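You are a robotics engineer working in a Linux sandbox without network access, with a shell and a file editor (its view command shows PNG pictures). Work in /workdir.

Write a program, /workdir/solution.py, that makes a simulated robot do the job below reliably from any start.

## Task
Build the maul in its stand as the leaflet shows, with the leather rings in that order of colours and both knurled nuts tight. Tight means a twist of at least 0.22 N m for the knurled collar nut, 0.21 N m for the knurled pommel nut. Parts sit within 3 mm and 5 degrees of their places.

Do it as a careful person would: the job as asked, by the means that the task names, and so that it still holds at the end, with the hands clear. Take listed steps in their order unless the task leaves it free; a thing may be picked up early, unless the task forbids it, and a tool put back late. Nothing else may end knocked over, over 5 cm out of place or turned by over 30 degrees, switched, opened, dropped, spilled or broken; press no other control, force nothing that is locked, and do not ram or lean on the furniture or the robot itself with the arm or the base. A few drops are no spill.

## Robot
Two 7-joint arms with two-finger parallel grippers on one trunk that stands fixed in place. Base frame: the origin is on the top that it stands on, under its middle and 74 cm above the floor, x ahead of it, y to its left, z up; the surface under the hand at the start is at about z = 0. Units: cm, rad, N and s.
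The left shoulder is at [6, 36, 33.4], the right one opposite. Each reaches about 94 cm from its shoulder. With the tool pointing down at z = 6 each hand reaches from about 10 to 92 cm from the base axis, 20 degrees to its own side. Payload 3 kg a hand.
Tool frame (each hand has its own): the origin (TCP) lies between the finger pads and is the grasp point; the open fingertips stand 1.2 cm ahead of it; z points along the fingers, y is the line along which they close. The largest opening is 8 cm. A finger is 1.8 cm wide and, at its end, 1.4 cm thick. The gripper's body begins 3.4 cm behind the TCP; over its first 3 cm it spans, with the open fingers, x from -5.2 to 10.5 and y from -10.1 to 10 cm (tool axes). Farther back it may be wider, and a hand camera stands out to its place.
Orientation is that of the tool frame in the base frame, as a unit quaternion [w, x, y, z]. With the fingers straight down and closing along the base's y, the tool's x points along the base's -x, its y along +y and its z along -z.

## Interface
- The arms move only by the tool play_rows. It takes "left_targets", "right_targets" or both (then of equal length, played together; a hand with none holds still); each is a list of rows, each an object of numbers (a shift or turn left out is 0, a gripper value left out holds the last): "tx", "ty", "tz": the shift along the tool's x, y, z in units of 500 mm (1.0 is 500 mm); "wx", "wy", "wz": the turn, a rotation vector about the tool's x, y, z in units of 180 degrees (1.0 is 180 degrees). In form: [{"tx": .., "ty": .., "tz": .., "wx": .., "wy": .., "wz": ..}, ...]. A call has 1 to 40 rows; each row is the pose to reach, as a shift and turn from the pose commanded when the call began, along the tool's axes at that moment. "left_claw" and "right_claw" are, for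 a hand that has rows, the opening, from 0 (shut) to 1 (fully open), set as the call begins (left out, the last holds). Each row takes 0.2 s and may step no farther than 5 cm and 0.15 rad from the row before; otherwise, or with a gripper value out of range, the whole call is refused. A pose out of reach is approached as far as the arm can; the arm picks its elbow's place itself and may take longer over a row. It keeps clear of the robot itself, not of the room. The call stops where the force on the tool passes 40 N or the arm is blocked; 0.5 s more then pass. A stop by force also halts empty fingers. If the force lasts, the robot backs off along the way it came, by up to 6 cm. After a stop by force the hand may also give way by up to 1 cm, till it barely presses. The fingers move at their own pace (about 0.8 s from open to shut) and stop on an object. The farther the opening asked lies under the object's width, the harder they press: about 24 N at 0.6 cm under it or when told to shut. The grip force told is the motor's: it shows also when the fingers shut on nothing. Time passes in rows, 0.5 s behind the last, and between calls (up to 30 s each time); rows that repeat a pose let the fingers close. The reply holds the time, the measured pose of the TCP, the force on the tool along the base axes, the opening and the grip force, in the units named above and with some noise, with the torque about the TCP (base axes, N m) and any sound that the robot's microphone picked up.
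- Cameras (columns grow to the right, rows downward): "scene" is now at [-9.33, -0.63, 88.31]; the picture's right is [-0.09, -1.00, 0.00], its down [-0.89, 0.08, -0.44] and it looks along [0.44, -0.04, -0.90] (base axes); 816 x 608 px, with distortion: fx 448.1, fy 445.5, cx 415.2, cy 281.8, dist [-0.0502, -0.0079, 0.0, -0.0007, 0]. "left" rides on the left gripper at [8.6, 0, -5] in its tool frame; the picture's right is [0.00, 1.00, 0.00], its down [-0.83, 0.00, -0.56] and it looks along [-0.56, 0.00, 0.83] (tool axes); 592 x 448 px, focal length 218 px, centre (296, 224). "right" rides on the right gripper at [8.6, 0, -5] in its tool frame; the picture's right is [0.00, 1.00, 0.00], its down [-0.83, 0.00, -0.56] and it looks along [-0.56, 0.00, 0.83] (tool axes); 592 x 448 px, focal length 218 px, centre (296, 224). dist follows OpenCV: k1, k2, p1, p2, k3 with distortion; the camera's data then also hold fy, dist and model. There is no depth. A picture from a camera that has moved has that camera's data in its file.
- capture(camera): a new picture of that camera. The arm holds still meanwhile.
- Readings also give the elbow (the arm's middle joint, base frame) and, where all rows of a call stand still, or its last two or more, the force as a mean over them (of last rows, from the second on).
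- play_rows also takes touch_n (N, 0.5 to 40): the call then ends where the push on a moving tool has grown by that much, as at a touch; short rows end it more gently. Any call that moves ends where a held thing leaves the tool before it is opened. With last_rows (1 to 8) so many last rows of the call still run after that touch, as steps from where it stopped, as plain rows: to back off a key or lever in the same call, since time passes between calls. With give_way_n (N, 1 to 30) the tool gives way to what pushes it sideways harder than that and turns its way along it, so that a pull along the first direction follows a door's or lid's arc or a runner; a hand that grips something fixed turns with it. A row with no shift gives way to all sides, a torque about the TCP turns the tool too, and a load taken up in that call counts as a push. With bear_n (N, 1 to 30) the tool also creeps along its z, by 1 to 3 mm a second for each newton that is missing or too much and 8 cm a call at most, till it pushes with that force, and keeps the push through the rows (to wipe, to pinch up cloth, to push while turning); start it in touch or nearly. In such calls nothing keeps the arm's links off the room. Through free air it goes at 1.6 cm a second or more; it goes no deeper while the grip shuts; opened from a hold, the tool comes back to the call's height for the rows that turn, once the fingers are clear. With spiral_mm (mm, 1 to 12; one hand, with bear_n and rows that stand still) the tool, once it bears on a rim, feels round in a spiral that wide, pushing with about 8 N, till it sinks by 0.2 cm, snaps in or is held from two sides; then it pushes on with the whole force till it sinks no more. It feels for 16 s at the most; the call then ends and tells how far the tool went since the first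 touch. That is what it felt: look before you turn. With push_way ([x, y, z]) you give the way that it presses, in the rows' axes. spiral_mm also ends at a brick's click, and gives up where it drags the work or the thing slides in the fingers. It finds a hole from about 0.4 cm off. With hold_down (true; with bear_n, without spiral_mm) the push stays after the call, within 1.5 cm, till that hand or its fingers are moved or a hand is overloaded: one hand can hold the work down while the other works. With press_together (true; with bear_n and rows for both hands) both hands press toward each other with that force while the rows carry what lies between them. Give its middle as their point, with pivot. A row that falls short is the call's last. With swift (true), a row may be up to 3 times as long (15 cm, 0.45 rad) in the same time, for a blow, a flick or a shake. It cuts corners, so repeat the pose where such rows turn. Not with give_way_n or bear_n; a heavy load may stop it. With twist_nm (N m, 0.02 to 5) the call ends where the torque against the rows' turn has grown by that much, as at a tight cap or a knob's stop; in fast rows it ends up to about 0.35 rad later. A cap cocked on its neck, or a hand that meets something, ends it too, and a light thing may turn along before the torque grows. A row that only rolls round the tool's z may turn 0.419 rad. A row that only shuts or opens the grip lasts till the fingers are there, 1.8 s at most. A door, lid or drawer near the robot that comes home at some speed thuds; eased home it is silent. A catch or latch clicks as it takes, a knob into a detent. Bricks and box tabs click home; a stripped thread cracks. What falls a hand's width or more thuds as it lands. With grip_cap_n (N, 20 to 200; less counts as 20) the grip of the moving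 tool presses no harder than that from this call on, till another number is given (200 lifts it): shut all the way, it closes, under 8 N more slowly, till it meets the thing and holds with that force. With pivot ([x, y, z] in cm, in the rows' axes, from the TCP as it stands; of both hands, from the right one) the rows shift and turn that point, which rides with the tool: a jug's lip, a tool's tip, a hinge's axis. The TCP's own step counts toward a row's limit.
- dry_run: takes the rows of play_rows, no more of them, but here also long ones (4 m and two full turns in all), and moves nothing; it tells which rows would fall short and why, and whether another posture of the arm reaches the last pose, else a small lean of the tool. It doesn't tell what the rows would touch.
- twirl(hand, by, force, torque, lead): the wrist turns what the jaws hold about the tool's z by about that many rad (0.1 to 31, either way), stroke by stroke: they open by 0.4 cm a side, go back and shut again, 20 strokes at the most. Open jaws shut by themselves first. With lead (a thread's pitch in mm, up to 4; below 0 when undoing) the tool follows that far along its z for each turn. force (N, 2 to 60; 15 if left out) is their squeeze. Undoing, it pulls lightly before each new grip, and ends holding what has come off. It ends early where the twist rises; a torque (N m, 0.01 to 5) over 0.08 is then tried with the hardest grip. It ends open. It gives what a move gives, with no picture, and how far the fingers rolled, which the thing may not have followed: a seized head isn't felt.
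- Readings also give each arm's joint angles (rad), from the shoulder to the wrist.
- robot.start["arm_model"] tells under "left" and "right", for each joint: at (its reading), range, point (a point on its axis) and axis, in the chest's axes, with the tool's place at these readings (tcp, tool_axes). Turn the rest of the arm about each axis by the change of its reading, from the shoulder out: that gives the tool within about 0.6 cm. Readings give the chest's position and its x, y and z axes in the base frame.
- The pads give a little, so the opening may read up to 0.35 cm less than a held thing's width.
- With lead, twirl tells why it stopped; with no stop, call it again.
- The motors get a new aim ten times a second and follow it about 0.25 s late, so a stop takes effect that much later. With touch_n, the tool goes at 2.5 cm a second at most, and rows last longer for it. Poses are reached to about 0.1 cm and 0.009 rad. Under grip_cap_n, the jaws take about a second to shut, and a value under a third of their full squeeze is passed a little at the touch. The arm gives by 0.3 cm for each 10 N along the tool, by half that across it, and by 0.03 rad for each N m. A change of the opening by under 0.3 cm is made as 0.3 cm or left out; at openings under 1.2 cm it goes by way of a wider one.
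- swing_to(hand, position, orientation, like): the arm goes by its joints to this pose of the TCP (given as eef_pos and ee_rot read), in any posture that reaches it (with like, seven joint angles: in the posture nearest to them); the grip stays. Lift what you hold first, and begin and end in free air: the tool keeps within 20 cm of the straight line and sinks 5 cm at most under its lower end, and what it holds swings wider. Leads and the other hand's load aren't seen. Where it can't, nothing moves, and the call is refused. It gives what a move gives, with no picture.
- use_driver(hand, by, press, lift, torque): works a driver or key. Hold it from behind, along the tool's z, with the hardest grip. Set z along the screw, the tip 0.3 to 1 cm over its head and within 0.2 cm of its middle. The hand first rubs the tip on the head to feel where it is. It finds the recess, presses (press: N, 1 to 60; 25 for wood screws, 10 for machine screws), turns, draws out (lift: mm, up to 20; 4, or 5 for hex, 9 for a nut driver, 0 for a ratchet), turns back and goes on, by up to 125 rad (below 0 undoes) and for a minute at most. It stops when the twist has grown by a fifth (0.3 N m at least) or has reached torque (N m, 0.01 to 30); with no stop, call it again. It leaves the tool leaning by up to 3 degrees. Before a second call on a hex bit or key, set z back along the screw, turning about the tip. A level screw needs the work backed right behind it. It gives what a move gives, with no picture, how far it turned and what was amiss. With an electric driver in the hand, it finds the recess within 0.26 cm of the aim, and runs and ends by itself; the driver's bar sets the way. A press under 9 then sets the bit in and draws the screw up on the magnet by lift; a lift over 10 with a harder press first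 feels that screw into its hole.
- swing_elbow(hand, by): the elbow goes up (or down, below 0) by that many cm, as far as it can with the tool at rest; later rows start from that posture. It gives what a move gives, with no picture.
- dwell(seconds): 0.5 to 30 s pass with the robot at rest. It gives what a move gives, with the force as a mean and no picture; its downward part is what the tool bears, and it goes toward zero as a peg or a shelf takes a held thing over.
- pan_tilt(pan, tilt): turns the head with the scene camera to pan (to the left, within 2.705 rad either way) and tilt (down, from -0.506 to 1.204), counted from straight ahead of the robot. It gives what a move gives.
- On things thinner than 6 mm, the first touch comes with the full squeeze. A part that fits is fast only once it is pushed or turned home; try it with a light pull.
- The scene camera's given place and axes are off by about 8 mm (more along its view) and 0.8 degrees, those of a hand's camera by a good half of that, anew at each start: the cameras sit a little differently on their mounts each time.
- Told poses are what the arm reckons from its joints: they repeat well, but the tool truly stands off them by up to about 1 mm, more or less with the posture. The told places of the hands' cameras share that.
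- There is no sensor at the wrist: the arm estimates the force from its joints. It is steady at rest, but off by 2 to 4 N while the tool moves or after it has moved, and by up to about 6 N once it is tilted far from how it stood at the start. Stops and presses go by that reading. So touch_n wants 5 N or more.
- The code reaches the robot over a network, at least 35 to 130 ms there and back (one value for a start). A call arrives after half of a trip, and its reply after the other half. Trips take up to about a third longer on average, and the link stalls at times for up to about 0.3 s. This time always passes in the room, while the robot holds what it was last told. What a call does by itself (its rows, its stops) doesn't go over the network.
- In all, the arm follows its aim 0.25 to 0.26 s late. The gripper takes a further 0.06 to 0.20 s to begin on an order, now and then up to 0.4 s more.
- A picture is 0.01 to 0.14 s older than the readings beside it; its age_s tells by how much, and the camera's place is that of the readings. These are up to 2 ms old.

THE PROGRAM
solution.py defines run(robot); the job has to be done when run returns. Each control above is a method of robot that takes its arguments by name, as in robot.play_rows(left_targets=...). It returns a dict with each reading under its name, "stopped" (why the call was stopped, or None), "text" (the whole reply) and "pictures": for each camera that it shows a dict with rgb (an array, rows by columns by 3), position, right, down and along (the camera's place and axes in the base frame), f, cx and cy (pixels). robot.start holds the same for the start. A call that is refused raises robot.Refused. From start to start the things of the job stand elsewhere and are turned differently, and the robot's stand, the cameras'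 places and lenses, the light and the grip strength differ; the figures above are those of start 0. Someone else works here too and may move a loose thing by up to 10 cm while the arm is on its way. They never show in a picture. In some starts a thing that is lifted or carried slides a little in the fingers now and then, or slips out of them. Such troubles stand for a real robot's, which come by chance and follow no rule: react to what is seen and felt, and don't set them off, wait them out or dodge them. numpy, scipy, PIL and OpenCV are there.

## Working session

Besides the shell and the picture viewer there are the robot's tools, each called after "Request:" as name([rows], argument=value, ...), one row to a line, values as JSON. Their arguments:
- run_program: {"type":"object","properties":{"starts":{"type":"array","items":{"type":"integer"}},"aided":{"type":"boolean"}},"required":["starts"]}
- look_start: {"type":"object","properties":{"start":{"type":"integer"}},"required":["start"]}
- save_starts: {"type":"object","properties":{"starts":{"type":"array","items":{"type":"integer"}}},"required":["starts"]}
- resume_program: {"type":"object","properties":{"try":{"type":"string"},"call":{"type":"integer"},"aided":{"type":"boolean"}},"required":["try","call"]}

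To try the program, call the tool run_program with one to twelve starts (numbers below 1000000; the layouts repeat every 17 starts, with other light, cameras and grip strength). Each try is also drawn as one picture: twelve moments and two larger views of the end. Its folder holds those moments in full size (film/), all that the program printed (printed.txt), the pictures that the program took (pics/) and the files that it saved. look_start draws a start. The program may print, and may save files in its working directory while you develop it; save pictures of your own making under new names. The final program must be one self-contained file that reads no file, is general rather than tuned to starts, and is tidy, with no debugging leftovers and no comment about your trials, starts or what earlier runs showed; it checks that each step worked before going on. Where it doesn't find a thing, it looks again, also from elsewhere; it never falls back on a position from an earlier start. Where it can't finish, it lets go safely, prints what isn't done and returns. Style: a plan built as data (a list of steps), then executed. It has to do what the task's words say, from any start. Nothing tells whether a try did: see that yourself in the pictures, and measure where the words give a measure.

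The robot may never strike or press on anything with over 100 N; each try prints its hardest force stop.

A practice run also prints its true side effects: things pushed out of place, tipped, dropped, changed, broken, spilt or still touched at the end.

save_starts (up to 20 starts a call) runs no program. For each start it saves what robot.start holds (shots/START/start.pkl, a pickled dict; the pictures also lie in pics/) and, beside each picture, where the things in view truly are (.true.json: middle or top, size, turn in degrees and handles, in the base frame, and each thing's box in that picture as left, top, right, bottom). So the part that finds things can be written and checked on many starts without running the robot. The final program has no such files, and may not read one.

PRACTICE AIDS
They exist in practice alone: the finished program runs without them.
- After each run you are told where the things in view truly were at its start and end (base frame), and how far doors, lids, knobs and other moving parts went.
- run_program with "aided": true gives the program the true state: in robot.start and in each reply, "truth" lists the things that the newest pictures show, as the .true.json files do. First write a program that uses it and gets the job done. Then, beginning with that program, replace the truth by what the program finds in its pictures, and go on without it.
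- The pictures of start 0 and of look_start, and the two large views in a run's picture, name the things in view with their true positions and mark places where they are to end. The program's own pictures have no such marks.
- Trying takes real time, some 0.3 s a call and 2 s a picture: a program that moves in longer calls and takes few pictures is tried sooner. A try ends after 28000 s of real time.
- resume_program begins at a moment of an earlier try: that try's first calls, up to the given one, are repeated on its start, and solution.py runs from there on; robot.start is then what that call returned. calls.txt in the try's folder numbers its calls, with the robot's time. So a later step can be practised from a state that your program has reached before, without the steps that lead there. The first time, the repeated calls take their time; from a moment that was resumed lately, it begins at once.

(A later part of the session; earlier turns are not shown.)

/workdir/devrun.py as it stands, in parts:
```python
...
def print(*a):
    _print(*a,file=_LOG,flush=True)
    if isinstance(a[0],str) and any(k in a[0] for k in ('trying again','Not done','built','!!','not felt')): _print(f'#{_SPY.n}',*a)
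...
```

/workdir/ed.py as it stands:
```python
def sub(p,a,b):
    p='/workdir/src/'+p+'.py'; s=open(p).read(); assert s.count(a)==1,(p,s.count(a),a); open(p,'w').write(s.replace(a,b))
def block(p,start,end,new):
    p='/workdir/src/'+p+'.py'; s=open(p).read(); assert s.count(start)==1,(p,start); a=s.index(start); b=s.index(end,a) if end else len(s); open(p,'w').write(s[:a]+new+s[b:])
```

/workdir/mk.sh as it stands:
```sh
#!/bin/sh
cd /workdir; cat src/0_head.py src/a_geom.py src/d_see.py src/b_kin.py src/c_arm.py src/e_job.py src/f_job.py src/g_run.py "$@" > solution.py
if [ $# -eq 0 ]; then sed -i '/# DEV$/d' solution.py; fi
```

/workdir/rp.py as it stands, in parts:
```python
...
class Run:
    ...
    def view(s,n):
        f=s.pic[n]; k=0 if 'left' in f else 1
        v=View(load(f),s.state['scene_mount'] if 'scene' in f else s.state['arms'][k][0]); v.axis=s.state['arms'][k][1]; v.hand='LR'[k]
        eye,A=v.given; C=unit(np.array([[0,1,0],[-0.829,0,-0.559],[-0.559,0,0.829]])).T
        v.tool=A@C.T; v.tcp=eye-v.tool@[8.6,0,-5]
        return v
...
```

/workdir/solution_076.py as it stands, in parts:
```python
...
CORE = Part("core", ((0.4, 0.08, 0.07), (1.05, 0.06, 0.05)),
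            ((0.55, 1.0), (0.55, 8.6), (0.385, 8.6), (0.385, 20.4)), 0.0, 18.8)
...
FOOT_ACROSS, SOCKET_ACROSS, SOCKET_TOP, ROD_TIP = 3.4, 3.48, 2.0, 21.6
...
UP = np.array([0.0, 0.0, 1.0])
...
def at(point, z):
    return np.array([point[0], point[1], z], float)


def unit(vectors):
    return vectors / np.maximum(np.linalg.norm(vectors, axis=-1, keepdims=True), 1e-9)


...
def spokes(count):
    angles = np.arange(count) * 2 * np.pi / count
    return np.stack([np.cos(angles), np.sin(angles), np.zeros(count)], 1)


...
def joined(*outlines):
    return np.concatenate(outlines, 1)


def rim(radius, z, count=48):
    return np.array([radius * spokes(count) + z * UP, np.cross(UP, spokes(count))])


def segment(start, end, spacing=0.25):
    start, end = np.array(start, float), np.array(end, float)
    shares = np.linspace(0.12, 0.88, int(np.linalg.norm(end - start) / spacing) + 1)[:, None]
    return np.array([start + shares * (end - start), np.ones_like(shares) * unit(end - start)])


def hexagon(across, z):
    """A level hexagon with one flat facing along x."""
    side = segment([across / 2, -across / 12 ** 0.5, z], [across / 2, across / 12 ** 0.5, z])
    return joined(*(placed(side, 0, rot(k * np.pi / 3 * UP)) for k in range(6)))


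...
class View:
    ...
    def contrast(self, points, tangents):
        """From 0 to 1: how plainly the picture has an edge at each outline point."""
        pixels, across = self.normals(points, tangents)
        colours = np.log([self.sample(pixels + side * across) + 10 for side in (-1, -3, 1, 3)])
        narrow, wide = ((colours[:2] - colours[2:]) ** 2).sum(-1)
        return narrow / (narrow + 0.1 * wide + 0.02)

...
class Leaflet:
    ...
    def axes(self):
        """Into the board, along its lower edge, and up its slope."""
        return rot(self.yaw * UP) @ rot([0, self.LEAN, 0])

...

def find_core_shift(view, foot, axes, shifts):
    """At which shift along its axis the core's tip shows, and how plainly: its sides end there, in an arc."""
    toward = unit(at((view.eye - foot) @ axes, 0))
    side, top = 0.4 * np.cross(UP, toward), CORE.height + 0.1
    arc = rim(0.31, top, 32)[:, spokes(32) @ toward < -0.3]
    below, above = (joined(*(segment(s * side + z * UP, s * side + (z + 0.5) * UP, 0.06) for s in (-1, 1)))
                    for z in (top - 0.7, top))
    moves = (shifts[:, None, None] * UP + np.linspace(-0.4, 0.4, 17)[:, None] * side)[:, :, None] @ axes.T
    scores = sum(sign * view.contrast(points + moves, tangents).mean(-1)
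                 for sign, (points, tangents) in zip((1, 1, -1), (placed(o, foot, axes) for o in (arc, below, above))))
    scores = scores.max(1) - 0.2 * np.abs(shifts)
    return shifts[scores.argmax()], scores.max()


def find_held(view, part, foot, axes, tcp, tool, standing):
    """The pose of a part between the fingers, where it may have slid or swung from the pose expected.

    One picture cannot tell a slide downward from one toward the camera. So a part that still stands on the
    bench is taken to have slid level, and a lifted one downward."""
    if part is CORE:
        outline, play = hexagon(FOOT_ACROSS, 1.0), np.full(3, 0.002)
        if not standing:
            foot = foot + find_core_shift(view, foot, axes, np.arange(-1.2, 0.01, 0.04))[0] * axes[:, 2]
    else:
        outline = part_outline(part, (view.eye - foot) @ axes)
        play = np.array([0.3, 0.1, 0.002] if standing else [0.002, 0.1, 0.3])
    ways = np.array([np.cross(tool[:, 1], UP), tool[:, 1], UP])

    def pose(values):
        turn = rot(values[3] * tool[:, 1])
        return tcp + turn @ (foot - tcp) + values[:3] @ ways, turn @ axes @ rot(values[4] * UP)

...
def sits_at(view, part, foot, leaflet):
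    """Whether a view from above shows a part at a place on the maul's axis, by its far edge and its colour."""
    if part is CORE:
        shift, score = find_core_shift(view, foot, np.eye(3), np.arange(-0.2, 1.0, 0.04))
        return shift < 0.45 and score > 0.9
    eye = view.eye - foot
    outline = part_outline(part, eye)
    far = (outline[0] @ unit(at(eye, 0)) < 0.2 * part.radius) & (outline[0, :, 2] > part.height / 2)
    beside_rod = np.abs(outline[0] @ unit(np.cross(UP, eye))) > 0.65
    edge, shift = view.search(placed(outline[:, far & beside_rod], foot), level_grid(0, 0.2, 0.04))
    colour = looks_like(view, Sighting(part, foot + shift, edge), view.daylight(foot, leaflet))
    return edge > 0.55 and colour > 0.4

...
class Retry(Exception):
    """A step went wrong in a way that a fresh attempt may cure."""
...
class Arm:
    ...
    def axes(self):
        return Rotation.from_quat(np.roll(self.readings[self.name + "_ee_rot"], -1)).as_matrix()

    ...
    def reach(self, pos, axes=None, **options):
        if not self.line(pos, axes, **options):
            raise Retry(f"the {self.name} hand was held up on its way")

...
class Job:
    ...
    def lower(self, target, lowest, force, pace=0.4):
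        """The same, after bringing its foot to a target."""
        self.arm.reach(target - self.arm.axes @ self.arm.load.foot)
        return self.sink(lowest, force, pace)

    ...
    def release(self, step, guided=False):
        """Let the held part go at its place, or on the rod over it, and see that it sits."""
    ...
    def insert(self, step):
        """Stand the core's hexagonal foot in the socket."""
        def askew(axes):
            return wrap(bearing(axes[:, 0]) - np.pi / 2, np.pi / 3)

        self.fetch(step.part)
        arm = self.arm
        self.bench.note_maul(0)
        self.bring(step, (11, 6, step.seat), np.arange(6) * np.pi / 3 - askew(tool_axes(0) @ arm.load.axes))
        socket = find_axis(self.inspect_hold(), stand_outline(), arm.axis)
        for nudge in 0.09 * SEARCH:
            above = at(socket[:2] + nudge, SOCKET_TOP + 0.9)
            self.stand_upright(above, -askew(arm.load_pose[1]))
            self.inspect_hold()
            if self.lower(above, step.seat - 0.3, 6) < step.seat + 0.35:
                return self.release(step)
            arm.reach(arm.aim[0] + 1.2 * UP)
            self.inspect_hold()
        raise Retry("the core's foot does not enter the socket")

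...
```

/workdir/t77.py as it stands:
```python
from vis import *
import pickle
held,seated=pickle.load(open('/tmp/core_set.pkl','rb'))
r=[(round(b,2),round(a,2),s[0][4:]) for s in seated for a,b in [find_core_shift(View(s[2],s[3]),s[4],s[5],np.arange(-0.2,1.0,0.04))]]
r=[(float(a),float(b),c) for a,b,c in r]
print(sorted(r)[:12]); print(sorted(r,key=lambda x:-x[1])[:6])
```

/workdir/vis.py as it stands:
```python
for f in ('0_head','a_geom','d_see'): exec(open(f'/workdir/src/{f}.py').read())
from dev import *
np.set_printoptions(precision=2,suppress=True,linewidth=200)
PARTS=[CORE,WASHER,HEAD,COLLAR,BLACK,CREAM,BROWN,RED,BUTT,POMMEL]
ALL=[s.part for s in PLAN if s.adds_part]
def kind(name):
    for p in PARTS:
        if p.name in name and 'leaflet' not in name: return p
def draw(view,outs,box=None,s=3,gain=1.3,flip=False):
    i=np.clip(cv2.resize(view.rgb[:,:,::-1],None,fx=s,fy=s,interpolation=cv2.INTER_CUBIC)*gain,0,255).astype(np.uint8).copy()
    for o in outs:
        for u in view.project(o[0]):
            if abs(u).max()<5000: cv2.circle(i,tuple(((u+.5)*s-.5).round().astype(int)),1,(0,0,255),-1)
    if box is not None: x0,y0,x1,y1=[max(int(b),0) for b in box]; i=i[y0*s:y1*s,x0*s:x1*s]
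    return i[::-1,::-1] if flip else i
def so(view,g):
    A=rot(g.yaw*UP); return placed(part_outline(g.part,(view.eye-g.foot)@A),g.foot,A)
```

```bash
cd /workdir && python3 - <<'E'
from ed import *
sub('d_see','''        outline, play = hexagon(FOOT_ACROSS, 1.0), np.full(3, 0.002)
        if not standing:
            foot = foot + find_core_shift(view, foot, axes, np.arange(-1.2, 0.01, 0.04))[0] * axes[:, 2]
''','''        outline, play = hexagon(FOOT_ACROSS, 1.0), np.full(3, 0.002)
''')
sub('d_see','''    bench is taken to have slid level, and a lifted one downward."""''',
'''    bench is taken to have slid level, and a lifted one downward. Of the long core, only the swing is told."""''')
block('d_see','def find_core_shift(','def find_held(','''def find_core_rise(view, foot):
    """How far over its place the upright core's tip shows, and how plainly: its sides end there, in an arc."""
    toward, rises = unit(at(view.eye - foot, 0)), np.arange(-0.2, 1.0, 0.04)
    side, top = 0.4 * np.cross(UP, toward), CORE.height + 0.1
    arc = rim(0.31, top, 32)[:, spokes(32) @ toward < -0.3]
    below, above = (joined(*(segment(s * side + z * UP, s * side + (z + 0.5) * UP, 0.06) for s in (-1, 1)))
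                    for z in (top - 0.7, top))
    places = foot + (rises[:, None, None] * UP + np.linspace(-0.4, 0.4, 17)[:, None] * side)[:, :, None]
    scores = sum(sign * view.contrast(points + places, tangents).mean(-1)
                 for sign, (points, tangents) in zip((1, 1, -1), (arc, below, above)))
    scores = scores.max(1) - 0.2 * np.abs(rises)
    return rises[scores.argmax()], scores.max()


''')
sub('d_see','''        shift, score = find_core_shift(view, foot, np.eye(3), np.arange(-0.2, 1.0, 0.04))
        print("sits", shift, score)  # DEV
        return shift < 0.45 and score > 0.9''','''        rise, score = find_core_rise(view, foot)
        print("sits", rise, score)  # DEV
        return rise < 0.45 and score > 0.9''')
sub('f_job','''        """Stand the core's hexagonal foot in the socket."""''','''        """Stand the core's hexagonal foot in the socket; it is let go only once the hand has sunk that far."""''')
sub('f_job','''            if self.lower(above, step.seat - 0.3, 6) < step.seat + 0.35:
                return self.release(step)
            arm.reach(arm.aim[0] + 1.2 * UP)
''','''            height = self.lower(above, step.seat - 0.3, 6)
            if height < step.seat + 0.35:
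                return self.release(step)
            arm.reach(arm.aim[0] + 1.2 * UP)
            if height > SOCKET_TOP + 0.25:
                raise Retry("the core has slid in the fingers")
''')
E
diff -r src src_076 | head -90; awk 'length>120' src/*.py
sed -i 's/find_core_shift(View(s\[2\],s\[3\]),s\[4\],s\[5\],np.arange(-0.2,1.0,0.04))/find_core_rise(View(s[2],s[3]),s[4])/' t77.py && python3 t77.py
ls runs/075_start307/state_* | head -4; cat res.sh; grep -n "core" runs/075_start307/log.txt | cut -c1-150 | head -12
```

```text
diff -r src/d_see.py src_076/d_see.py
385,387c385,387
< def find_core_rise(view, foot):
<     """How far over its place the upright core's tip shows, and how plainly: its sides end there, in an arc."""
<     toward, rises = unit(at(view.eye - foot, 0)), np.arange(-0.2, 1.0, 0.04)
---
> def find_core_shift(view, foot, axes, shifts):
>     """At which shift along its axis the core's tip shows, and how plainly: its sides end there, in an arc."""
>     toward = unit(at((view.eye - foot) @ axes, 0))
392,396c392,396
<     places = foot + (rises[:, None, None] * UP + np.linspace(-0.4, 0.4, 17)[:, None] * side)[:, :, None]
<     scores = sum(sign * view.contrast(points + places, tangents).mean(-1)
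<                  for sign, (points, tangents) in zip((1, 1, -1), (arc, below, above)))
<     scores = scores.max(1) - 0.2 * np.abs(rises)
<     return rises[scores.argmax()], scores.max()
---
>     moves = (shifts[:, None, None] * UP + np.linspace(-0.4, 0.4, 17)[:, None] * side)[:, :, None] @ axes.T
>     scores = sum(sign * view.contrast(points + moves, tangents).mean(-1)
>                  for sign, (points, tangents) in zip((1, 1, -1), (placed(o, foot, axes) for o in (arc, below, above))))
>     scores = scores.max(1) - 0.2 * np.abs(shifts)
>     return shifts[scores.argmax()], scores.max()
403c403
<     bench is taken to have slid level, and a lifted one downward. Of the long core, only the swing is told."""
---
>     bench is taken to have slid level, and a lifted one downward."""
405a406,407
>         if not standing:
>             foot = foot + find_core_shift(view, foot, axes, np.arange(-1.2, 0.01, 0.04))[0] * axes[:, 2]
448,450c450,452
<         rise, score = find_core_rise(view, foot)
<         print("sits", rise, score)  # DEV
<         return rise < 0.45 and score > 0.9
---
>         shift, score = find_core_shift(view, foot, np.eye(3), np.arange(-0.2, 1.0, 0.04))
>         print("sits", shift, score)  # DEV
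>         return shift < 0.45 and score > 0.9
diff -r src/f_job.py src_076/f_job.py
245c245
<         """Stand the core's hexagonal foot in the socket; it is let go only once the hand has sunk that far."""
---
>         """Stand the core's hexagonal foot in the socket."""
258,259c258
<             height = self.lower(above, step.seat - 0.3, 6)
<             if height < step.seat + 0.35:
---
>             if self.lower(above, step.seat - 0.3, 6) < step.seat + 0.35:
262,263d260
<             if height > SOCKET_TOP + 0.25:
<                 raise Retry("the core has slid in the fingers")
[(0.22, 0.08, 'start118'), (0.25, -0.2, ''), (0.38, 0.92, 'start118'), (0.48, 0.0, ''), (0.72, 0.08, ''), (1.11, 0.04, 'start112'), (1.16, 0.0, 'start213'), (1.21, -0.12, 'start61'), (1.23, 0.04, 'start411'), (1.23, 0.04, 'start70'), (1.26, -0.04, 'start216'), (1.28, 0.0, 'start63')]
[(0.38, 0.92, 'start118'), (1.36, 0.12, 'start210'), (1.33, 0.08, 'start102'), (1.48, 0.08, 'start109'), (0.22, 0.08, 'start118'), (1.44, 0.08, 'start212')]
runs/075_start307/state_104.pkl
runs/075_start307/state_134.pkl
runs/075_start307/state_159.pkl
runs/075_start307/state_185.pkl
#!/bin/sh
# res.sh RUN CALL [last step]: dev build that resumes from a saved state
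cd /workdir; sh mk.sh devrun.py; echo "_RESUME=($2,'$(base64 -w0 runs/$1/state_$2.pkl)',${3:-None})" >> solution.py
10:#72 sharpen core [59.94 31.29  0.  ] 44.7 0.71 fall 0.0 
12:#75 sharpen core [59.93 31.3   0.  ] 45.2 0.68 fall 0.0 
13:#80 find_held core foot [59.95 31.33  0.  ] intool [ 0.06 -0.03 18.79] lean [-0.1  0. ] yaw 45.1 
14:#85 find_held core foot [35.96  4.3  10.57] intool [-0.3   0.01 19.23] lean [0.9 0. ] yaw -30.5 
16:#87 find_held core foot [36.04  4.48  2.92] intool [-0.28 -0.   19.19] lean [0.9 0. ] yaw -30.4 
18:#91 find_held core foot [36.01  4.53  3.  ] intool [-0.31 -0.02 19.19] lean [1. 0.] yaw -30.5 
19:#93 find_held core foot [36.    4.56  2.84] intool [-0.25 -0.02 19.19] lean [0.8 0. ] yaw -29.6 
21:#97 find_held core foot [36.04  4.5   2.99] intool [-0.31 -0.03 19.19] lean [1. 0.] yaw -29.5 
22:#99 find_held core foot [36.06  4.46  3.11] intool [-0.22 -0.03 18.99] lean [0.7 0. ] yaw -29.9 
25:#104 sits_at core 1.2 True 
```

```bash
cd /workdir && cp -r src src_079 && sh mk.sh && python3 -c "import ast;ast.parse(open('solution.py').read())" && grep -c "DEV\|pickle\|open(\|truth\|find_core_shift" solution.py; cp solution.py solution_079.py; md5sum solution.py
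```

```text
0
eb5750fb9e0357d27f2ecc25e0d1ad23  solution.py
```

Request:
run_program(starts=[723,307,816,817,820,821,822,825,828,829,830,832])

```text
start 723: the program ran to its end; ended at 1361 s after 716 calls; force stops 0; side effects: none; picture: runs/079_start723/film.png
truly, at the start (base frame, cm): maul core middle [34.9, 22.8, 10.2], turned 114.0 degrees; wide brass washer middle [17.6, 24.8, 0.4], turned -93.0 degrees; nylon head middle [22.4, 38.4, 3.0], turned -94.0 degrees; black leather ring middle [30.2, 15.8, 0.5], turned 97.0 degrees; cream leather ring middle [13.5, -13.6, 0.5], turned 42.0 degrees; brown leather ring middle [20.3, -15.7, 0.5], turned -29.0 degrees; brown leather ring middle [26.3, -23.4, 0.5], turned 67.0 degrees; red leather ring middle [14.2, 8.8, 0.5], turned 50.0 degrees; brown leather ring middle [-1.1, -16.6, 0.5], turned 7.0 degrees; brown leather ring middle [36.0, -12.6, 0.5], turned 82.0 degrees; cream leather ring middle [17.2, 0.8, 0.5], turned 111.0 degrees; black leather ring middle [28.6, -6.8, 0.5], turned -80.0 degrees; butt plate middle [39.5, 32.4, 0.4], turned 141.0 degrees; knurled collar nut middle [26.3, 25.2, 0.8], turned -86.0 degrees; knurled pommel nut middle [24.3, 20.0, 1.1], turned 78.0 degrees; maul leaflet middle [50.4, 4.5, 13.3], turned -90.0 degrees
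truly, at the end (base frame, cm): maul core middle [26.0, 4.5, 11.4], turned 91.0 degrees; nylon head middle [25.9, 4.5, 6.0], turned 0.0 degrees; black leather ring middle [25.9, 4.5, 11.1], turned 97.0 degrees; cream leather ring middle [26.0, 4.5, 18.1], turned 43.0 degrees; brown leather ring middle [26.0, 4.5, 16.1], turned -27.0 degrees; brown leather ring middle [26.0, 4.5, 17.1], turned 114.0 degrees; red leather ring middle [26.0, 4.5, 15.1], turned 36.0 degrees; brown leather ring middle [26.0, 4.5, 13.1], turned 124.0 degrees; brown leather ring middle [26.0, 4.5, 14.1], turned -6.0 degrees; cream leather ring middle [26.0, 4.5, 12.1], turned 112.0 degrees; black leather ring middle [26.0, 4.5, 19.1], turned -63.0 degrees; butt plate middle [26.0, 4.5, 20.0], turned 156.0 degrees; knurled collar nut middle [26.0, 4.5, 9.8], turned 17.0 degrees; knurled pommel nut middle [26.0, 4.5, 21.5], turned 94.0 degrees
the collar nut is not where it was seen; trying again
The maul is built.

start 307: the program ran to its end; ended at 1228 s after 650 calls; force stops 0; side effects: none; picture: runs/079_start307/film.png
truly, at the start (base frame, cm): maul core middle [59.9, 31.3, 10.2], turned -16.0 degrees; wide brass washer middle [42.9, 25.7, 0.4], turned 9.0 degrees; nylon head middle [14.1, 20.8, 3.0], turned 160.0 degrees; black leather ring middle [26.9, 2.3, 0.5], turned 98.0 degrees; cream leather ring middle [27.4, 31.3, 0.5], turned -12.0 degrees; brown leather ring middle [31.0, -24.6, 0.5], turned 38.0 degrees; brown leather ring middle [26.9, -13.1, 0.5], turned 7.0 degrees; red leather ring middle [9.8, -21.8, 0.5], turned 72.0 degrees; brown leather ring middle [44.0, 0.7, 0.5], turned -72.0 degrees; brown leather ring middle [36.7, -7.0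, 0.5], turned 100.0 degrees; cream leather ring middle [16.4, 7.3, 0.5], turned 80.0 degrees; black leather ring middle [41.2, -23.3, 0.5], turned 101.0 degrees; butt plate middle [28.1, 15.9, 0.4], turned 44.0 degrees; knurled collar nut middle [29.4, 24.6, 0.8], turned 118.0 degrees; knurled pommel nut middle [34.8, 16.3, 1.1], turned -174.0 degrees; maul leaflet middle [61.0, -0.6, 13.3], turned -92.0 degrees
truly, at the end (base frame, cm): maul core middle [36.0, 4.5, 11.4], turned -90.0 degrees; nylon head middle [36.0, 4.5, 6.0], turned -91.0 degrees; black leather ring middle [36.0, 4.6, 19.1], turned 143.0 degrees; cream leather ring middle [36.0, 4.5, 12.1], turned -69.0 degrees; brown leather ring middle [36.0, 4.5, 16.1], turned 79.0 degrees; brown leather ring middle [36.0, 4.6, 17.1], turned -10.0 degrees; red leather ring middle [36.0, 4.6, 15.1], turned 17.0 degrees; brown leather ring middle [36.0, 4.6, 13.1], turned 5.0 degrees; brown leather ring middle [36.0, 4.5, 14.1], turned 119.0 degrees; cream leather ring middle [36.0, 4.6, 18.1], turned 50.0 degrees; black leather ring middle [36.0, 4.5, 11.1], turned -14.0 degrees; butt plate middle [36.0, 4.6, 20.0], turned 29.0 degrees; knurled collar nut middle [36.0, 4.5, 9.8], turned 139.0 degrees; knurled pommel nut middle [36.0, 4.5, 21.5], turned -158.0 degrees
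the collar nut has slipped out of the fingers; trying again
The maul is built.

start 816: the program ran to its end; ended at 1590 s after 895 calls; force stops 0; side effects: none; picture: runs/079_start816/film.png
truly, at the start (base frame, cm): maul core middle [30.3, 16.9, 10.2], turned 70.0 degrees; wide brass washer middle [44.1, -8.5, 0.4], turned 63.0 degrees; nylon head middle [38.2, 22.6, 3.0], turned -61.0 degrees; black leather ring middle [14.9, -12.7, 0.5], turned 159.0 degrees; cream leather ring middle [24.5, 0.2, 0.5], turned 126.0 degrees; brown leather ring middle [26.0, 10.8, 0.5], turned 7.0 degrees; brown leather ring middle [19.3, -28.4, 0.5], turned 69.0 degrees; red leather ring middle [23.0, -15.9, 0.5], turned 45.0 degrees; brown leather ring middle [44.2, -22.1, 0.5], turned 121.0 degrees; brown leather ring middle [52.0, -22.7, 0.5], turned 121.0 degrees; cream leather ring middle [31.1, -23.6, 0.5], turned -59.0 degrees; black leather ring middle [42.9, -33.8, 0.5], turned -157.0 degrees; butt plate middle [17.6, 13.6, 0.4], turned 105.0 degrees; knurled collar nut middle [35.1, -7.6, 0.8], turned 37.0 degrees; knurled pommel nut middle [43.4, 10.4, 1.1], turned 75.0 degrees; maul leaflet middle [60.4, 4.5, 13.3], turned -90.0 degrees
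truly, at the end (base frame, cm): nylon head middle [36.0, 4.4, 6.0], turned -44.0 degrees; black leather ring middle [36.0, 4.5, 19.1], turned 177.0 degrees; cream leather ring middle [36.0, 4.5, 12.1], turned 120.0 degrees; brown leather ring middle [36.0, 4.5, 17.1], turned 99.0 degrees; brown leather ring middle [36.0, 4.5, 13.1], turned 29.0 degrees; red leather ring middle [36.0, 4.5, 15.1], turned 91.0 degrees; brown leather ring middle [36.0, 4.5, 16.1], turned 17.0 degrees; brown leather ring middle [36.0, 4.5, 14.1], turned 9.0 degrees; cream leather ring middle [36.0, 4.5, 18.1], turned -73.0 degrees; black leather ring middle [36.0, 4.5, 11.1], turned -123.0 degrees; butt plate middle [36.0, 4.5, 20.0], turned 77.0 degrees; knurled collar nut middle [36.0, 4.5, 9.8], turned 48.0 degrees; knurled pommel nut middle [36.0, 4.5, 21.4], turned -113.0 degrees
the core has slipped out of the fingers; trying again
the collar nut is not where it was seen; trying again
the left arm was stopped on its way: stopped (left hand): the held thing left the tool; the commanded pose is now the measured one; trying again
the left arm was stopped on its way: stopped (left hand): the held thing left the tool; the commanded pose is now the measured one; trying again
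the pommel nut is not where it was seen; trying again
the pommel nut does not go over the rod; trying again
The maul is built.

start 817: the program ran to its end; ended at 1194 s after 620 calls; force stops 0; side effects: none; picture: runs/079_start817/film.png
truly, at the start (base frame, cm): maul core middle [59.9, 31.3, 10.2], turned -16.0 degrees; wide brass washer middle [42.9, 25.7, 0.4], turned 9.0 degrees; nylon head middle [14.1, 20.8, 3.0], turned 160.0 degrees; black leather ring middle [26.9, 2.3, 0.5], turned 98.0 degrees; cream leather ring middle [27.4, 31.3, 0.5], turned -12.0 degrees; brown leather ring middle [31.0, -24.6, 0.5], turned 38.0 degrees; brown leather ring middle [26.9, -13.1, 0.5], turned 7.0 degrees; red leather ring middle [9.8, -21.8, 0.5], turned 72.0 degrees; brown leather ring middle [44.0, 0.7, 0.5], turned -72.0 degrees; brown leather ring middle [36.7, -7.0, 0.5], turned 100.0 degrees; cream leather ring middle [16.4, 7.3, 0.5], turned 80.0 degrees; black leather ring middle [41.2, -23.3, 0.5], turned 101.0 degrees; butt plate middle [28.1, 15.9, 0.4], turned 44.0 degrees; knurled collar nut middle [29.4, 24.6, 0.8], turned 118.0 degrees; knurled pommel nut middle [34.8, 16.3, 1.1], turned -174.0 degrees; maul leaflet middle [61.0, -0.6, 13.3], turned -92.0 degrees
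truly, at the end (base frame, cm): maul core middle [36.0, 4.5, 11.4], turned -90.0 degrees; nylon head middle [36.0, 4.5, 6.0], turned -76.0 degrees; black leather ring middle [36.0, 4.5, 19.1], turned 143.0 degrees; cream leather ring middle [36.0, 4.6, 18.1], turned -71.0 degrees; brown leather ring middle [36.0, 4.6, 16.1], turned 86.0 degrees; brown leather ring middle [36.0, 4.6, 14.1], turned 54.0 degrees; red leather ring middle [36.0, 4.5, 15.1], turned 27.0 degrees; brown leather ring middle [36.0, 4.5, 13.1], turned 4.0 degrees; brown leather ring middle [36.0, 4.6, 17.1], turned 133.0 degrees; cream leather ring middle [36.0, 4.6, 12.1], turned 116.0 degrees; black leather ring middle [36.0, 4.6, 11.1], turned -2.0 degrees; butt plate middle [36.0, 4.5, 19.9], turned 28.0 degrees; knurled collar nut middle [36.0, 4.5, 9.8], turned 76.0 degrees; knurled pommel nut middle [36.0, 4.5, 21.4], turned 147.0 degrees
The maul is built.

start 820: the program ran to its end; ended at 1174 s after 627 calls; force stops 0; side effects: none; picture: runs/079_start820/film.png
truly, at the start (base frame, cm): maul core middle [37.3, 19.5, 10.2], turned -43.0 degrees; wide brass washer middle [27.7, -14.3, 0.4], turned -155.0 degrees; nylon head middle [24.0, 28.8, 3.0], turned -92.0 degrees; black leather ring middle [42.9, 0.8, 0.5], turned 95.0 degrees; cream leather ring middle [17.6, -16.7, 0.5], turned -14.0 degrees; brown leather ring middle [36.1, -10.3, 0.5], turned -82.0 degrees; brown leather ring middle [37.0, -3.5, 0.5], turned 8.0 degrees; red leather ring middle [24.6, 0.2, 0.5], turned -109.0 degrees; brown leather ring middle [34.6, -20.5, 0.5], turned 169.0 degrees; brown leather ring middle [36.3, -33.2, 0.5], turned -179.0 degrees; cream leather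 ring middle [45.0, -9.0, 0.5], turned 24.0 degrees; black leather ring middle [40.3, -27.8, 0.5], turned 176.0 degrees; butt plate middle [45.5, 29.2, 0.4], turned 20.0 degrees; knurled collar nut middle [23.3, 13.5, 0.8], turned -74.0 degrees; knurled pommel nut middle [39.4, 30.4, 1.1], turned -118.0 degrees; maul leaflet middle [59.0, -5.0, 13.3], turned -89.0 degrees
truly, at the end (base frame, cm): maul core middle [36.0, 4.5, 11.4], turned 29.0 degrees; nylon head middle [36.0, 4.5, 6.0], turned -106.0 degrees; black leather ring middle [36.0, 4.5, 19.1], turned 169.0 degrees; cream leather ring middle [36.0, 4.5, 18.1], turned 3.0 degrees; brown leather ring middle [36.0, 4.5, 17.1], turned -51.0 degrees; brown leather ring middle [36.0, 4.5, 16.1], turned 23.0 degrees; red leather ring middle [36.0, 4.5, 15.1], turned 165.0 degrees; brown leather ring middle [36.0, 4.5, 14.1], turned 153.0 degrees; brown leather ring middle [36.0, 4.5, 13.1], turned -89.0 degrees; cream leather ring middle [36.0, 4.5, 12.1], turned -67.0 degrees; black leather ring middle [36.0, 4.5, 11.1], turned -133.0 degrees; butt plate middle [36.0, 4.5, 20.0], turned -40.0 degrees; knurled collar nut middle [36.0, 4.5, 9.8], turned -46.0 degrees; knurled pommel nut middle [36.0, 4.5, 21.5], turned -107.0 degrees
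the cream leather ring is not where it was seen; trying again
the cream leather ring is not where it was seen; trying again
The maul is built.

start 821: the program ran to its end; ended at 889 s after 385 calls; force stops 0; side effects: none; picture: runs/079_start821/film.png
truly, at the start (base frame, cm): maul core middle [32.1, 26.7, 10.2], turned -22.0 degrees; wide brass washer middle [41.1, 31.3, 0.4], turned 178.0 degrees; nylon head middle [36.9, 16.3, 3.0], turned -54.0 degrees; black leather ring middle [25.7, -32.3, 0.5], turned -27.0 degrees; cream leather ring middle [23.1, 0.3, 0.5], turned -66.0 degrees; brown leather ring middle [28.5, -23.4, 0.5], turned -74.0 degrees; brown leather ring middle [39.7, -19.5, 0.5], turned 178.0 degrees; red leather ring middle [47.4, -31.0, 0.5], turned 44.0 degrees; brown leather ring middle [15.2, -8.0, 0.5], turned 152.0 degrees; brown leather ring middle [29.2, 17.6, 0.5], turned -50.0 degrees; cream leather ring middle [38.7, -12.4, 0.5], turned -123.0 degrees; black leather ring middle [45.4, -1.0, 0.5], turned -141.0 degrees; butt plate middle [26.6, -10.2, 0.4], turned -128.0 degrees; knurled collar nut middle [38.9, 23.9, 0.8], turned 103.0 degrees; knurled pommel nut middle [43.0, 6.3, 1.1], turned -91.0 degrees; maul leaflet middle [61.2, 1.0, 13.3], turned -88.0 degrees
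truly, at the end (base frame, cm): maul core middle [36.0, 4.5, 11.4], turned -30.0 degrees; wide brass washer middle [36.0, 4.5, 2.6], turned -107.0 degrees; nylon head middle [32.4, 14.1, 2.6], turned -64.0 degrees; black leather ring middle [25.7, -32.3, 0.5], turned -27.0 degrees; cream leather ring middle [23.1, 0.3, 0.5], turned -66.0 degrees; brown leather ring middle [28.5, -23.4, 0.5], turned -74.0 degrees; brown leather ring middle [39.7, -19.5, 0.5], turned 178.0 degrees; red leather ring middle [47.4, -31.0, 0.5], turned 44.0 degrees; brown leather ring middle [15.2, -8.0, 0.5], turned 152.0 degrees; brown leather ring middle [29.2, 17.6, 0.5], turned -50.0 degrees; cream leather ring middle [38.7, -12.4, 0.5], turned -123.0 degrees; black leather ring middle [45.4, -1.0, 0.5], turned -141.0 degrees; butt plate middle [26.6, -10.2, 0.4], turned -128.0 degrees; knurled collar nut middle [38.9, 23.9, 0.8], turned 103.0 degrees; knurled pommel nut middle [46.3, 13.8, 1.4], turned -24.0 degrees
the pommel nut has slipped out of the fingers; trying again
the nylon head has slipped out of the fingers; trying again
the nylon head is not where it was seen; trying again
no hand can get at the nylon head; trying again
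no hand can get at the nylon head; trying again
no hand can get at the nylon head; trying again
no hand can get at the nylon head; trying again
no hand can get at the nylon head; trying again
no hand can get at the nylon head; trying again
no hand can get at the nylon head; trying again
no hand can get at the nylon head; trying again
no nylon head is to be seen; trying again
the nylon head is not where it was seen; trying again
Not done: thread (nylon head), thread (collar nut), tighten from the side (collar nut), thread (black leather ring), thread (cream leather ring), thread (brown leather ring), thread (brown leather ring), thread (red leather ring), thread (brown leather ring), thread (brown leather ring), thread (cream leather ring), thread (black leather ring), thread (butt plate), thread (pommel nut), tighten from above (pommel nut)

start 822: the program ran to its end; ended at 1241 s after 654 calls; force stops 0; side effects: none; picture: runs/079_start822/film.png
truly, at the start (base frame, cm): maul core middle [23.0, 22.8, 10.2], turned -40.0 degrees; wide brass washer middle [45.6, 26.1, 0.4], turned 154.0 degrees; nylon head middle [32.8, 20.1, 3.0], turned 11.0 degrees; black leather ring middle [35.2, -18.9, 0.5], turned 141.0 degrees; cream leather ring middle [57.5, -22.1, 0.5], turned -121.0 degrees; brown leather ring middle [46.4, 3.8, 0.5], turned -151.0 degrees; brown leather ring middle [26.3, 7.0, 0.5], turned 178.0 degrees; red leather ring middle [40.1, 14.4, 0.5], turned -32.0 degrees; brown leather ring middle [18.0, 8.1, 0.5], turned -177.0 degrees; brown leather ring middle [27.6, -5.9, 0.5], turned 92.0 degrees; cream leather ring middle [27.7, 1.0, 0.5], turned 81.0 degrees; black leather ring middle [40.3, -9.7, 0.5], turned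 -67.0 degrees; butt plate middle [46.7, 13.9, 0.4], turned -46.0 degrees; knurled collar nut middle [24.9, -15.6, 0.8], turned -125.0 degrees; knurled pommel nut middle [22.0, 15.5, 1.1], turned 79.0 degrees; maul leaflet middle [61.5, 5.7, 13.3], turned -91.0 degrees
truly, at the end (base frame, cm): maul core middle [36.0, 4.5, 11.4], turned -30.0 degrees; nylon head middle [36.0, 4.5, 6.0], turned -31.0 degrees; black leather ring middle [36.0, 4.5, 11.1], turned 127.0 degrees; cream leather ring middle [36.0, 4.5, 18.1], turned -75.0 degrees; brown leather ring middle [36.0, 4.5, 14.1], turned -90.0 degrees; brown leather ring middle [36.0, 4.5, 16.1], turned -104.0 degrees; red leather ring middle [36.0, 4.5, 15.1], turned -60.0 degrees; brown leather ring middle [36.0, 4.5, 13.1], turned 140.0 degrees; brown leather ring middle [36.0, 4.5, 17.1], turned 94.0 degrees; cream leather ring middle [36.0, 4.5, 12.1], turned 99.0 degrees; black leather ring middle [36.0, 4.5, 19.1], turned -50.0 degrees; butt plate middle [36.0, 4.5, 19.9], turned -136.0 degrees; knurled collar nut middle [36.0, 4.5, 9.8], turned 180.0 degrees; knurled pommel nut middle [36.0, 4.5, 21.4], turned 40.0 degrees
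The maul is built.

start 825: the program ran to its end; ended at 1263 s after 671 calls; force stops 0; side effects: none; picture: runs/079_start825/film.png
truly, at the start (base frame, cm): maul core middle [34.9, 22.8, 10.2], turned 114.0 degrees; wide brass washer middle [17.7, 24.8, 0.4], turned -93.0 degrees; nylon head middle [22.5, 38.4, 3.0], turned -94.0 degrees; black leather ring middle [30.2, 15.8, 0.5], turned 97.0 degrees; cream leather ring middle [13.5, -13.6, 0.5], turned 42.0 degrees; brown leather ring middle [20.3, -15.7, 0.5], turned -29.0 degrees; brown leather ring middle [26.3, -23.5, 0.5], turned 67.0 degrees; red leather ring middle [14.2, 8.8, 0.5], turned 50.0 degrees; brown leather ring middle [-1.1, -16.6, 0.5], turned 7.0 degrees; brown leather ring middle [36.0, -12.6, 0.5], turned 82.0 degrees; cream leather ring middle [17.2, 0.8, 0.5], turned 111.0 degrees; black leather ring middle [28.6, -6.8, 0.5], turned -80.0 degrees; butt plate middle [39.5, 32.3, 0.4], turned 141.0 degrees; knurled collar nut middle [26.3, 25.2, 0.8], turned -86.0 degrees; knurled pommel nut middle [24.3, 20.0, 1.1], turned 78.0 degrees; maul leaflet middle [50.4, 4.5, 13.3], turned -90.0 degrees
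truly, at the end (base frame, cm): maul core middle [26.0, 4.5, 11.4], turned 90.0 degrees; nylon head middle [26.0, 4.6, 6.0], turned 0.0 degrees; black leather ring middle [26.0, 4.5, 19.1], turned 159.0 degrees; cream leather ring middle [26.0, 4.5, 12.1], turned 76.0 degrees; brown leather ring middle [26.0, 4.5, 16.1], turned -13.0 degrees; brown leather ring middle [26.0, 4.5, 13.1], turned 79.0 degrees; red leather ring middle [26.0, 4.5, 15.1], turned 139.0 degrees; brown leather ring middle [26.0, 4.5, 14.1], turned 160.0 degrees; brown leather ring middle [26.0, 4.5, 17.1], turned -7.0 degrees; cream leather ring middle [26.0, 4.5, 18.1], turned 143.0 degrees; black leather ring middle [26.0, 4.5, 11.1], turned -59.0 degrees; butt plate middle [26.0, 4.5, 20.0], turned 157.0 degrees; knurled collar nut middle [26.0, 4.5, 9.8], turned -45.0 degrees; knurled pommel nut middle [26.0, 4.5, 21.5], turned 92.0 degrees
The maul is built.

start 828: the program ran to its end; ended at 1223 s after 644 calls; force stops 0; side effects: none; picture: runs/079_start828/film.png
truly, at the start (base frame, cm): maul core middle [34.5, 27.0, 10.2], turned -167.0 degrees; wide brass washer middle [27.3, 11.7, 0.4], turned -77.0 degrees; nylon head middle [39.2, 45.7, 3.0], turned -146.0 degrees; black leather ring middle [22.3, 24.4, 0.5], turned -170.0 degrees; cream leather ring middle [17.6, 7.7, 0.5], turned -69.0 degrees; brown leather ring middle [44.8, 13.7, 0.5], turned -34.0 degrees; brown leather ring middle [42.1, -22.7, 0.5], turned 68.0 degrees; red leather ring middle [35.6, -18.3, 0.5], turned 147.0 degrees; brown leather ring middle [44.0, 25.5, 0.5], turned -79.0 degrees; brown leather ring middle [34.8, 3.3, 0.5], turned -111.0 degrees; cream leather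 ring middle [22.9, -10.9, 0.5], turned 32.0 degrees; black leather ring middle [38.6, -6.4, 0.5], turned 171.0 degrees; butt plate middle [28.5, 4.0, 0.4], turned 137.0 degrees; knurled collar nut middle [28.3, 19.1, 0.8], turned 168.0 degrees; maul leaflet middle [58.8, 18.1, 13.3], turned -90.0 degrees
truly, at the end (base frame, cm): maul core middle [36.0, 14.5, 11.4], turned -149.0 degrees; nylon head middle [36.0, 14.5, 6.0], turned 1.0 degrees; black leather ring middle [36.0, 14.5, 19.1], turned 178.0 degrees; cream leather ring middle [36.0, 14.5, 18.1], turned -67.0 degrees; brown leather ring middle [36.0, 14.5, 13.1], turned 29.0 degrees; brown leather ring middle [36.0, 14.5, 14.1], turned 84.0 degrees; red leather ring middle [36.0, 14.5, 15.1], turned 179.0 degrees; brown leather ring middle [36.0, 14.5, 16.1], turned -166.0 degrees; brown leather ring middle [36.0, 14.5, 17.1], turned -137.0 degrees; cream leather ring middle [36.0, 14.5, 12.1], turned 109.0 degrees; black leather ring middle [36.0, 14.6, 11.1], turned -169.0 degrees; butt plate middle [36.0, 14.5, 20.0], turned 167.0 degrees; knurled collar nut middle [36.0, 14.5, 9.8], turned -100.0 degrees; knurled pommel nut middle [36.0, 14.5, 21.5], turned -42.0 degrees
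The maul is built.

start 829: the program ran to its end; ended at 1235 s after 616 calls; force stops 0; side effects: none; picture: runs/079_start829/film.png
truly, at the start (base frame, cm): maul core middle [37.0, 26.2, 10.2], turned 7.0 degrees; wide brass washer middle [44.9, 21.1, 0.4], turned -127.0 degrees; nylon head middle [30.8, 37.4, 3.0], turned 87.0 degrees; black leather ring middle [30.5, -11.7, 0.5], turned 30.0 degrees; cream leather ring middle [20.7, 11.0, 0.5], turned 89.0 degrees; brown leather ring middle [40.1, -14.4, 0.5], turned -7.0 degrees; brown leather ring middle [36.0, -21.1, 0.5], turned -59.0 degrees; red leather ring middle [36.5, 15.0, 0.5], turned -42.0 degrees; brown leather ring middle [16.7, -4.2, 0.5], turned -60.0 degrees; brown leather ring middle [55.2, -26.7, 0.5], turned 163.0 degrees; cream leather ring middle [44.8, -5.9, 0.5], turned 107.0 degrees; black leather ring middle [24.4, -11.9, 0.5], turned -55.0 degrees; butt plate middle [27.1, 5.6, 0.4], turned 13.0 degrees; knurled collar nut middle [14.2, 7.4, 0.8], turned -67.0 degrees; knurled pommel nut middle [47.9, 10.3, 1.1], turned -163.0 degrees; maul leaflet middle [61.2, 2.8, 13.3], turned -90.0 degrees
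truly, at the end (base frame, cm): nylon head middle [36.0, 4.5, 6.0], turned -180.0 degrees; black leather ring middle [36.0, 4.5, 19.1], turned 63.0 degrees; cream leather ring middle [36.0, 4.5, 18.1], turned -163.0 degrees; brown leather ring middle [36.0, 4.5, 14.1], turned 42.0 degrees; brown leather ring middle [36.0, 4.5, 17.1], turned -27.0 degrees; red leather ring middle [36.0, 4.5, 15.1], turned -53.0 degrees; brown leather ring middle [36.0, 4.5, 16.1], turned -57.0 degrees; brown leather ring middle [36.0, 4.5, 13.1], turned -120.0 degrees; cream leather ring middle [36.0, 4.5, 12.1], turned -162.0 degrees; black leather ring middle [36.0, 4.5, 11.1], turned -40.0 degrees; butt plate middle [36.0, 4.5, 20.0], turned 75.0 degrees; knurled collar nut middle [36.0, 4.5, 9.8], turned -131.0 degrees; knurled pommel nut middle [36.0, 4.5, 21.5], turned 94.0 degrees
The maul is built.

start 830: the program ran to its end; ended at 1672 s after 510 calls; force stops 0; side effects: none; picture: runs/079_start830/film.png
truly, at the start (base frame, cm): maul core middle [23.8, 37.4, 10.2], turned 92.0 degrees; wide brass washer middle [40.2, -9.0, 0.4], turned -29.0 degrees; nylon head middle [25.2, 24.7, 3.0], turned -99.0 degrees; black leather ring middle [50.6, -19.0, 0.5], turned 123.0 degrees; cream leather ring middle [13.0, 15.6, 0.5], turned 136.0 degrees; brown leather ring middle [27.2, -12.5, 0.5], turned 123.0 degrees; brown leather ring middle [20.3, -4.1, 0.5], turned 14.0 degrees; red leather ring middle [9.3, 2.2, 0.5], turned -147.0 degrees; brown leather ring middle [20.6, 12.8, 0.5], turned -115.0 degrees; brown leather ring middle [35.6, -2.2, 0.5], turned -164.0 degrees; cream leather ring middle [35.1, -19.0, 0.5], turned 80.0 degrees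; black leather ring middle [16.2, -14.2, 0.5], turned 106.0 degrees; butt plate middle [35.8, 37.5, 0.4], turned -129.0 degrees; knurled collar nut middle [36.9, 29.5, 0.8], turned 134.0 degrees; knurled pommel nut middle [37.7, 3.3, 1.1], turned -87.0 degrees; maul leaflet middle [55.5, 7.0, 13.3], turned -88.0 degrees
truly, at the end (base frame, cm): maul core middle [44.0, 17.2, 6.7], turned 90.0 degrees; wide brass washer middle [40.2, -9.0, 0.4], turned -29.0 degrees; nylon head middle [25.2, 24.7, 3.0], turned -99.0 degrees; black leather ring middle [50.6, -19.0, 0.5], turned 123.0 degrees; cream leather ring middle [13.0, 15.6, 0.5], turned 136.0 degrees; brown leather ring middle [27.2, -12.5, 0.5], turned 123.0 degrees; brown leather ring middle [20.3, -4.1, 0.5], turned 14.0 degrees; red leather ring middle [9.3, 2.2, 0.5], turned -147.0 degrees; brown leather ring middle [20.6, 12.8, 0.5], turned -115.0 degrees; brown leather ring middle [35.6, -2.2, 0.5], turned -164.0 degrees; cream leather ring middle [35.1, -19.0, 0.5], turned 80.0 degrees; black leather ring middle [16.2, -14.2, 0.5], turned 106.0 degrees; butt plate middle [35.8, 37.5, 0.4], turned -129.0 degrees; knurled collar nut middle [36.9, 29.5, 0.8], turned 134.0 degrees; knurled pommel nut middle [37.7, 3.3, 1.1], turned -87.0 degrees
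the right arm was stopped on its way: stopped (right hand): the held thing left the tool; the commanded pose is now the measured one; trying again
the core is not where it was seen; trying again
the core is not where it was seen; trying again
no core is to be seen; trying again
the core is not where it was seen; trying again
no core is to be seen; trying again
no hand can get at the core; trying again
the core is not where it was seen; trying again
the core is not where it was seen; trying again
no core is to be seen; trying again
the core is not where it was seen; trying again
the core is not where it was seen; trying again
Not done: insert (core), thread (brass washer), thread (nylon head), thread (collar nut), tighten from the side (collar nut), thread (black leather ring), thread (cream leather ring), thread (brown leather ring), thread (brown leather ring), thread (red leather ring), thread (brown leather ring), thread (brown leather ring), thread (cream leather ring), thread (black leather ring), thread (butt plate), thread (pommel nut), tighten from above (pommel nut)

start 832: the program ran to its end; ended at 1458 s after 799 calls; force stops 0; side effects: none; picture: runs/079_start832/film.png
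truly, at the start (base frame, cm): maul core middle [25.0, 52.8, 10.2], turned -45.0 degrees; wide brass washer middle [35.3, 70.4, 0.4], turned 66.0 degrees; black leather ring middle [39.5, 23.3, 0.5], turned 54.0 degrees; cream leather ring middle [37.9, 6.4, 0.5], turned 169.0 degrees; brown leather ring middle [27.3, 39.5, 0.5], turned -50.0 degrees; brown leather ring middle [41.9, 17.0, 0.5], turned -24.0 degrees; brown leather ring middle [41.7, 50.8, 0.5], turned -127.0 degrees; brown leather ring middle [30.5, 28.3, 0.5], turned -105.0 degrees; cream leather ring middle [57.6, 14.8, 0.5], turned -126.0 degrees; black leather ring middle [13.6, 19.4, 0.5], turned 3.0 degrees; butt plate middle [38.5, 60.5, 0.4], turned 2.0 degrees; knurled collar nut middle [39.4, 32.7, 0.8], turned -146.0 degrees; knurled pommel nut middle [42.8, 70.7, 1.1], turned 150.0 degrees; maul leaflet middle [56.9, 45.5, 13.3], turned -85.0 degrees; letter m type middle [43.0, -9.5, 1.3], turned -90.0 degrees; blank spacer middle [35.0, -3.5, 1.1], turned -90.0 degrees
truly, at the end (base frame, cm): nylon head middle [35.9, 44.4, 6.0], turned -120.0 degrees; black leather ring middle [36.0, 44.5, 11.1], turned -113.0 degrees; cream leather ring middle [36.0, 44.5, 12.1], turned 77.0 degrees; brown leather ring middle [35.9, 44.5, 16.1], turned -110.0 degrees; brown leather ring middle [36.0, 44.4, 14.1], turned -6.0 degrees; red leather ring middle [36.0, 44.4, 15.1], turned 1.0 degrees; brown leather ring middle [36.0, 44.4, 13.1], turned 144.0 degrees; brown leather ring middle [36.0, 44.4, 17.1], turned 46.0 degrees; cream leather ring middle [36.0, 44.4, 18.1], turned 25.0 degrees; black leather ring middle [36.0, 44.4, 19.1], turned -91.0 degrees; butt plate middle [36.0, 44.4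, 19.9], turned -172.0 degrees; knurled collar nut middle [36.0, 44.5, 9.8], turned -120.0 degrees; knurled pommel nut middle [36.0, 44.5, 21.4], turned -5.0 degrees; name stamp leaflet middle [60.4, -29.5, 13.3], turned -90.0 degrees
the brown leather ring is not where it was seen; trying again
the left arm was stopped on its way: stopped (left hand): the held thing left the tool; the commanded pose is now the measured one; trying again
The maul is built.
```

```bash
cd /workdir
ls runs/079_start821/film runs/079_start830/film | tr '\n' ' '
```

```text
runs/079_start821/film: 00_0s.png 01_33s.png 02_75s.png 03_118s.png 04_182s.png 05_259s.png 06_367s.png 07_485s.png 08_582s.png 09_681s.png 10_816s.png 11_889s.png  runs/079_start830/film: 00_0s.png 01_46s.png 02_90s.png 03_188s.png 04_286s.png 05_439s.png 06_623s.png 07_769s.png 08_900s.png 09_1196s.png 10_1448s.png 11_1672s.png 
```

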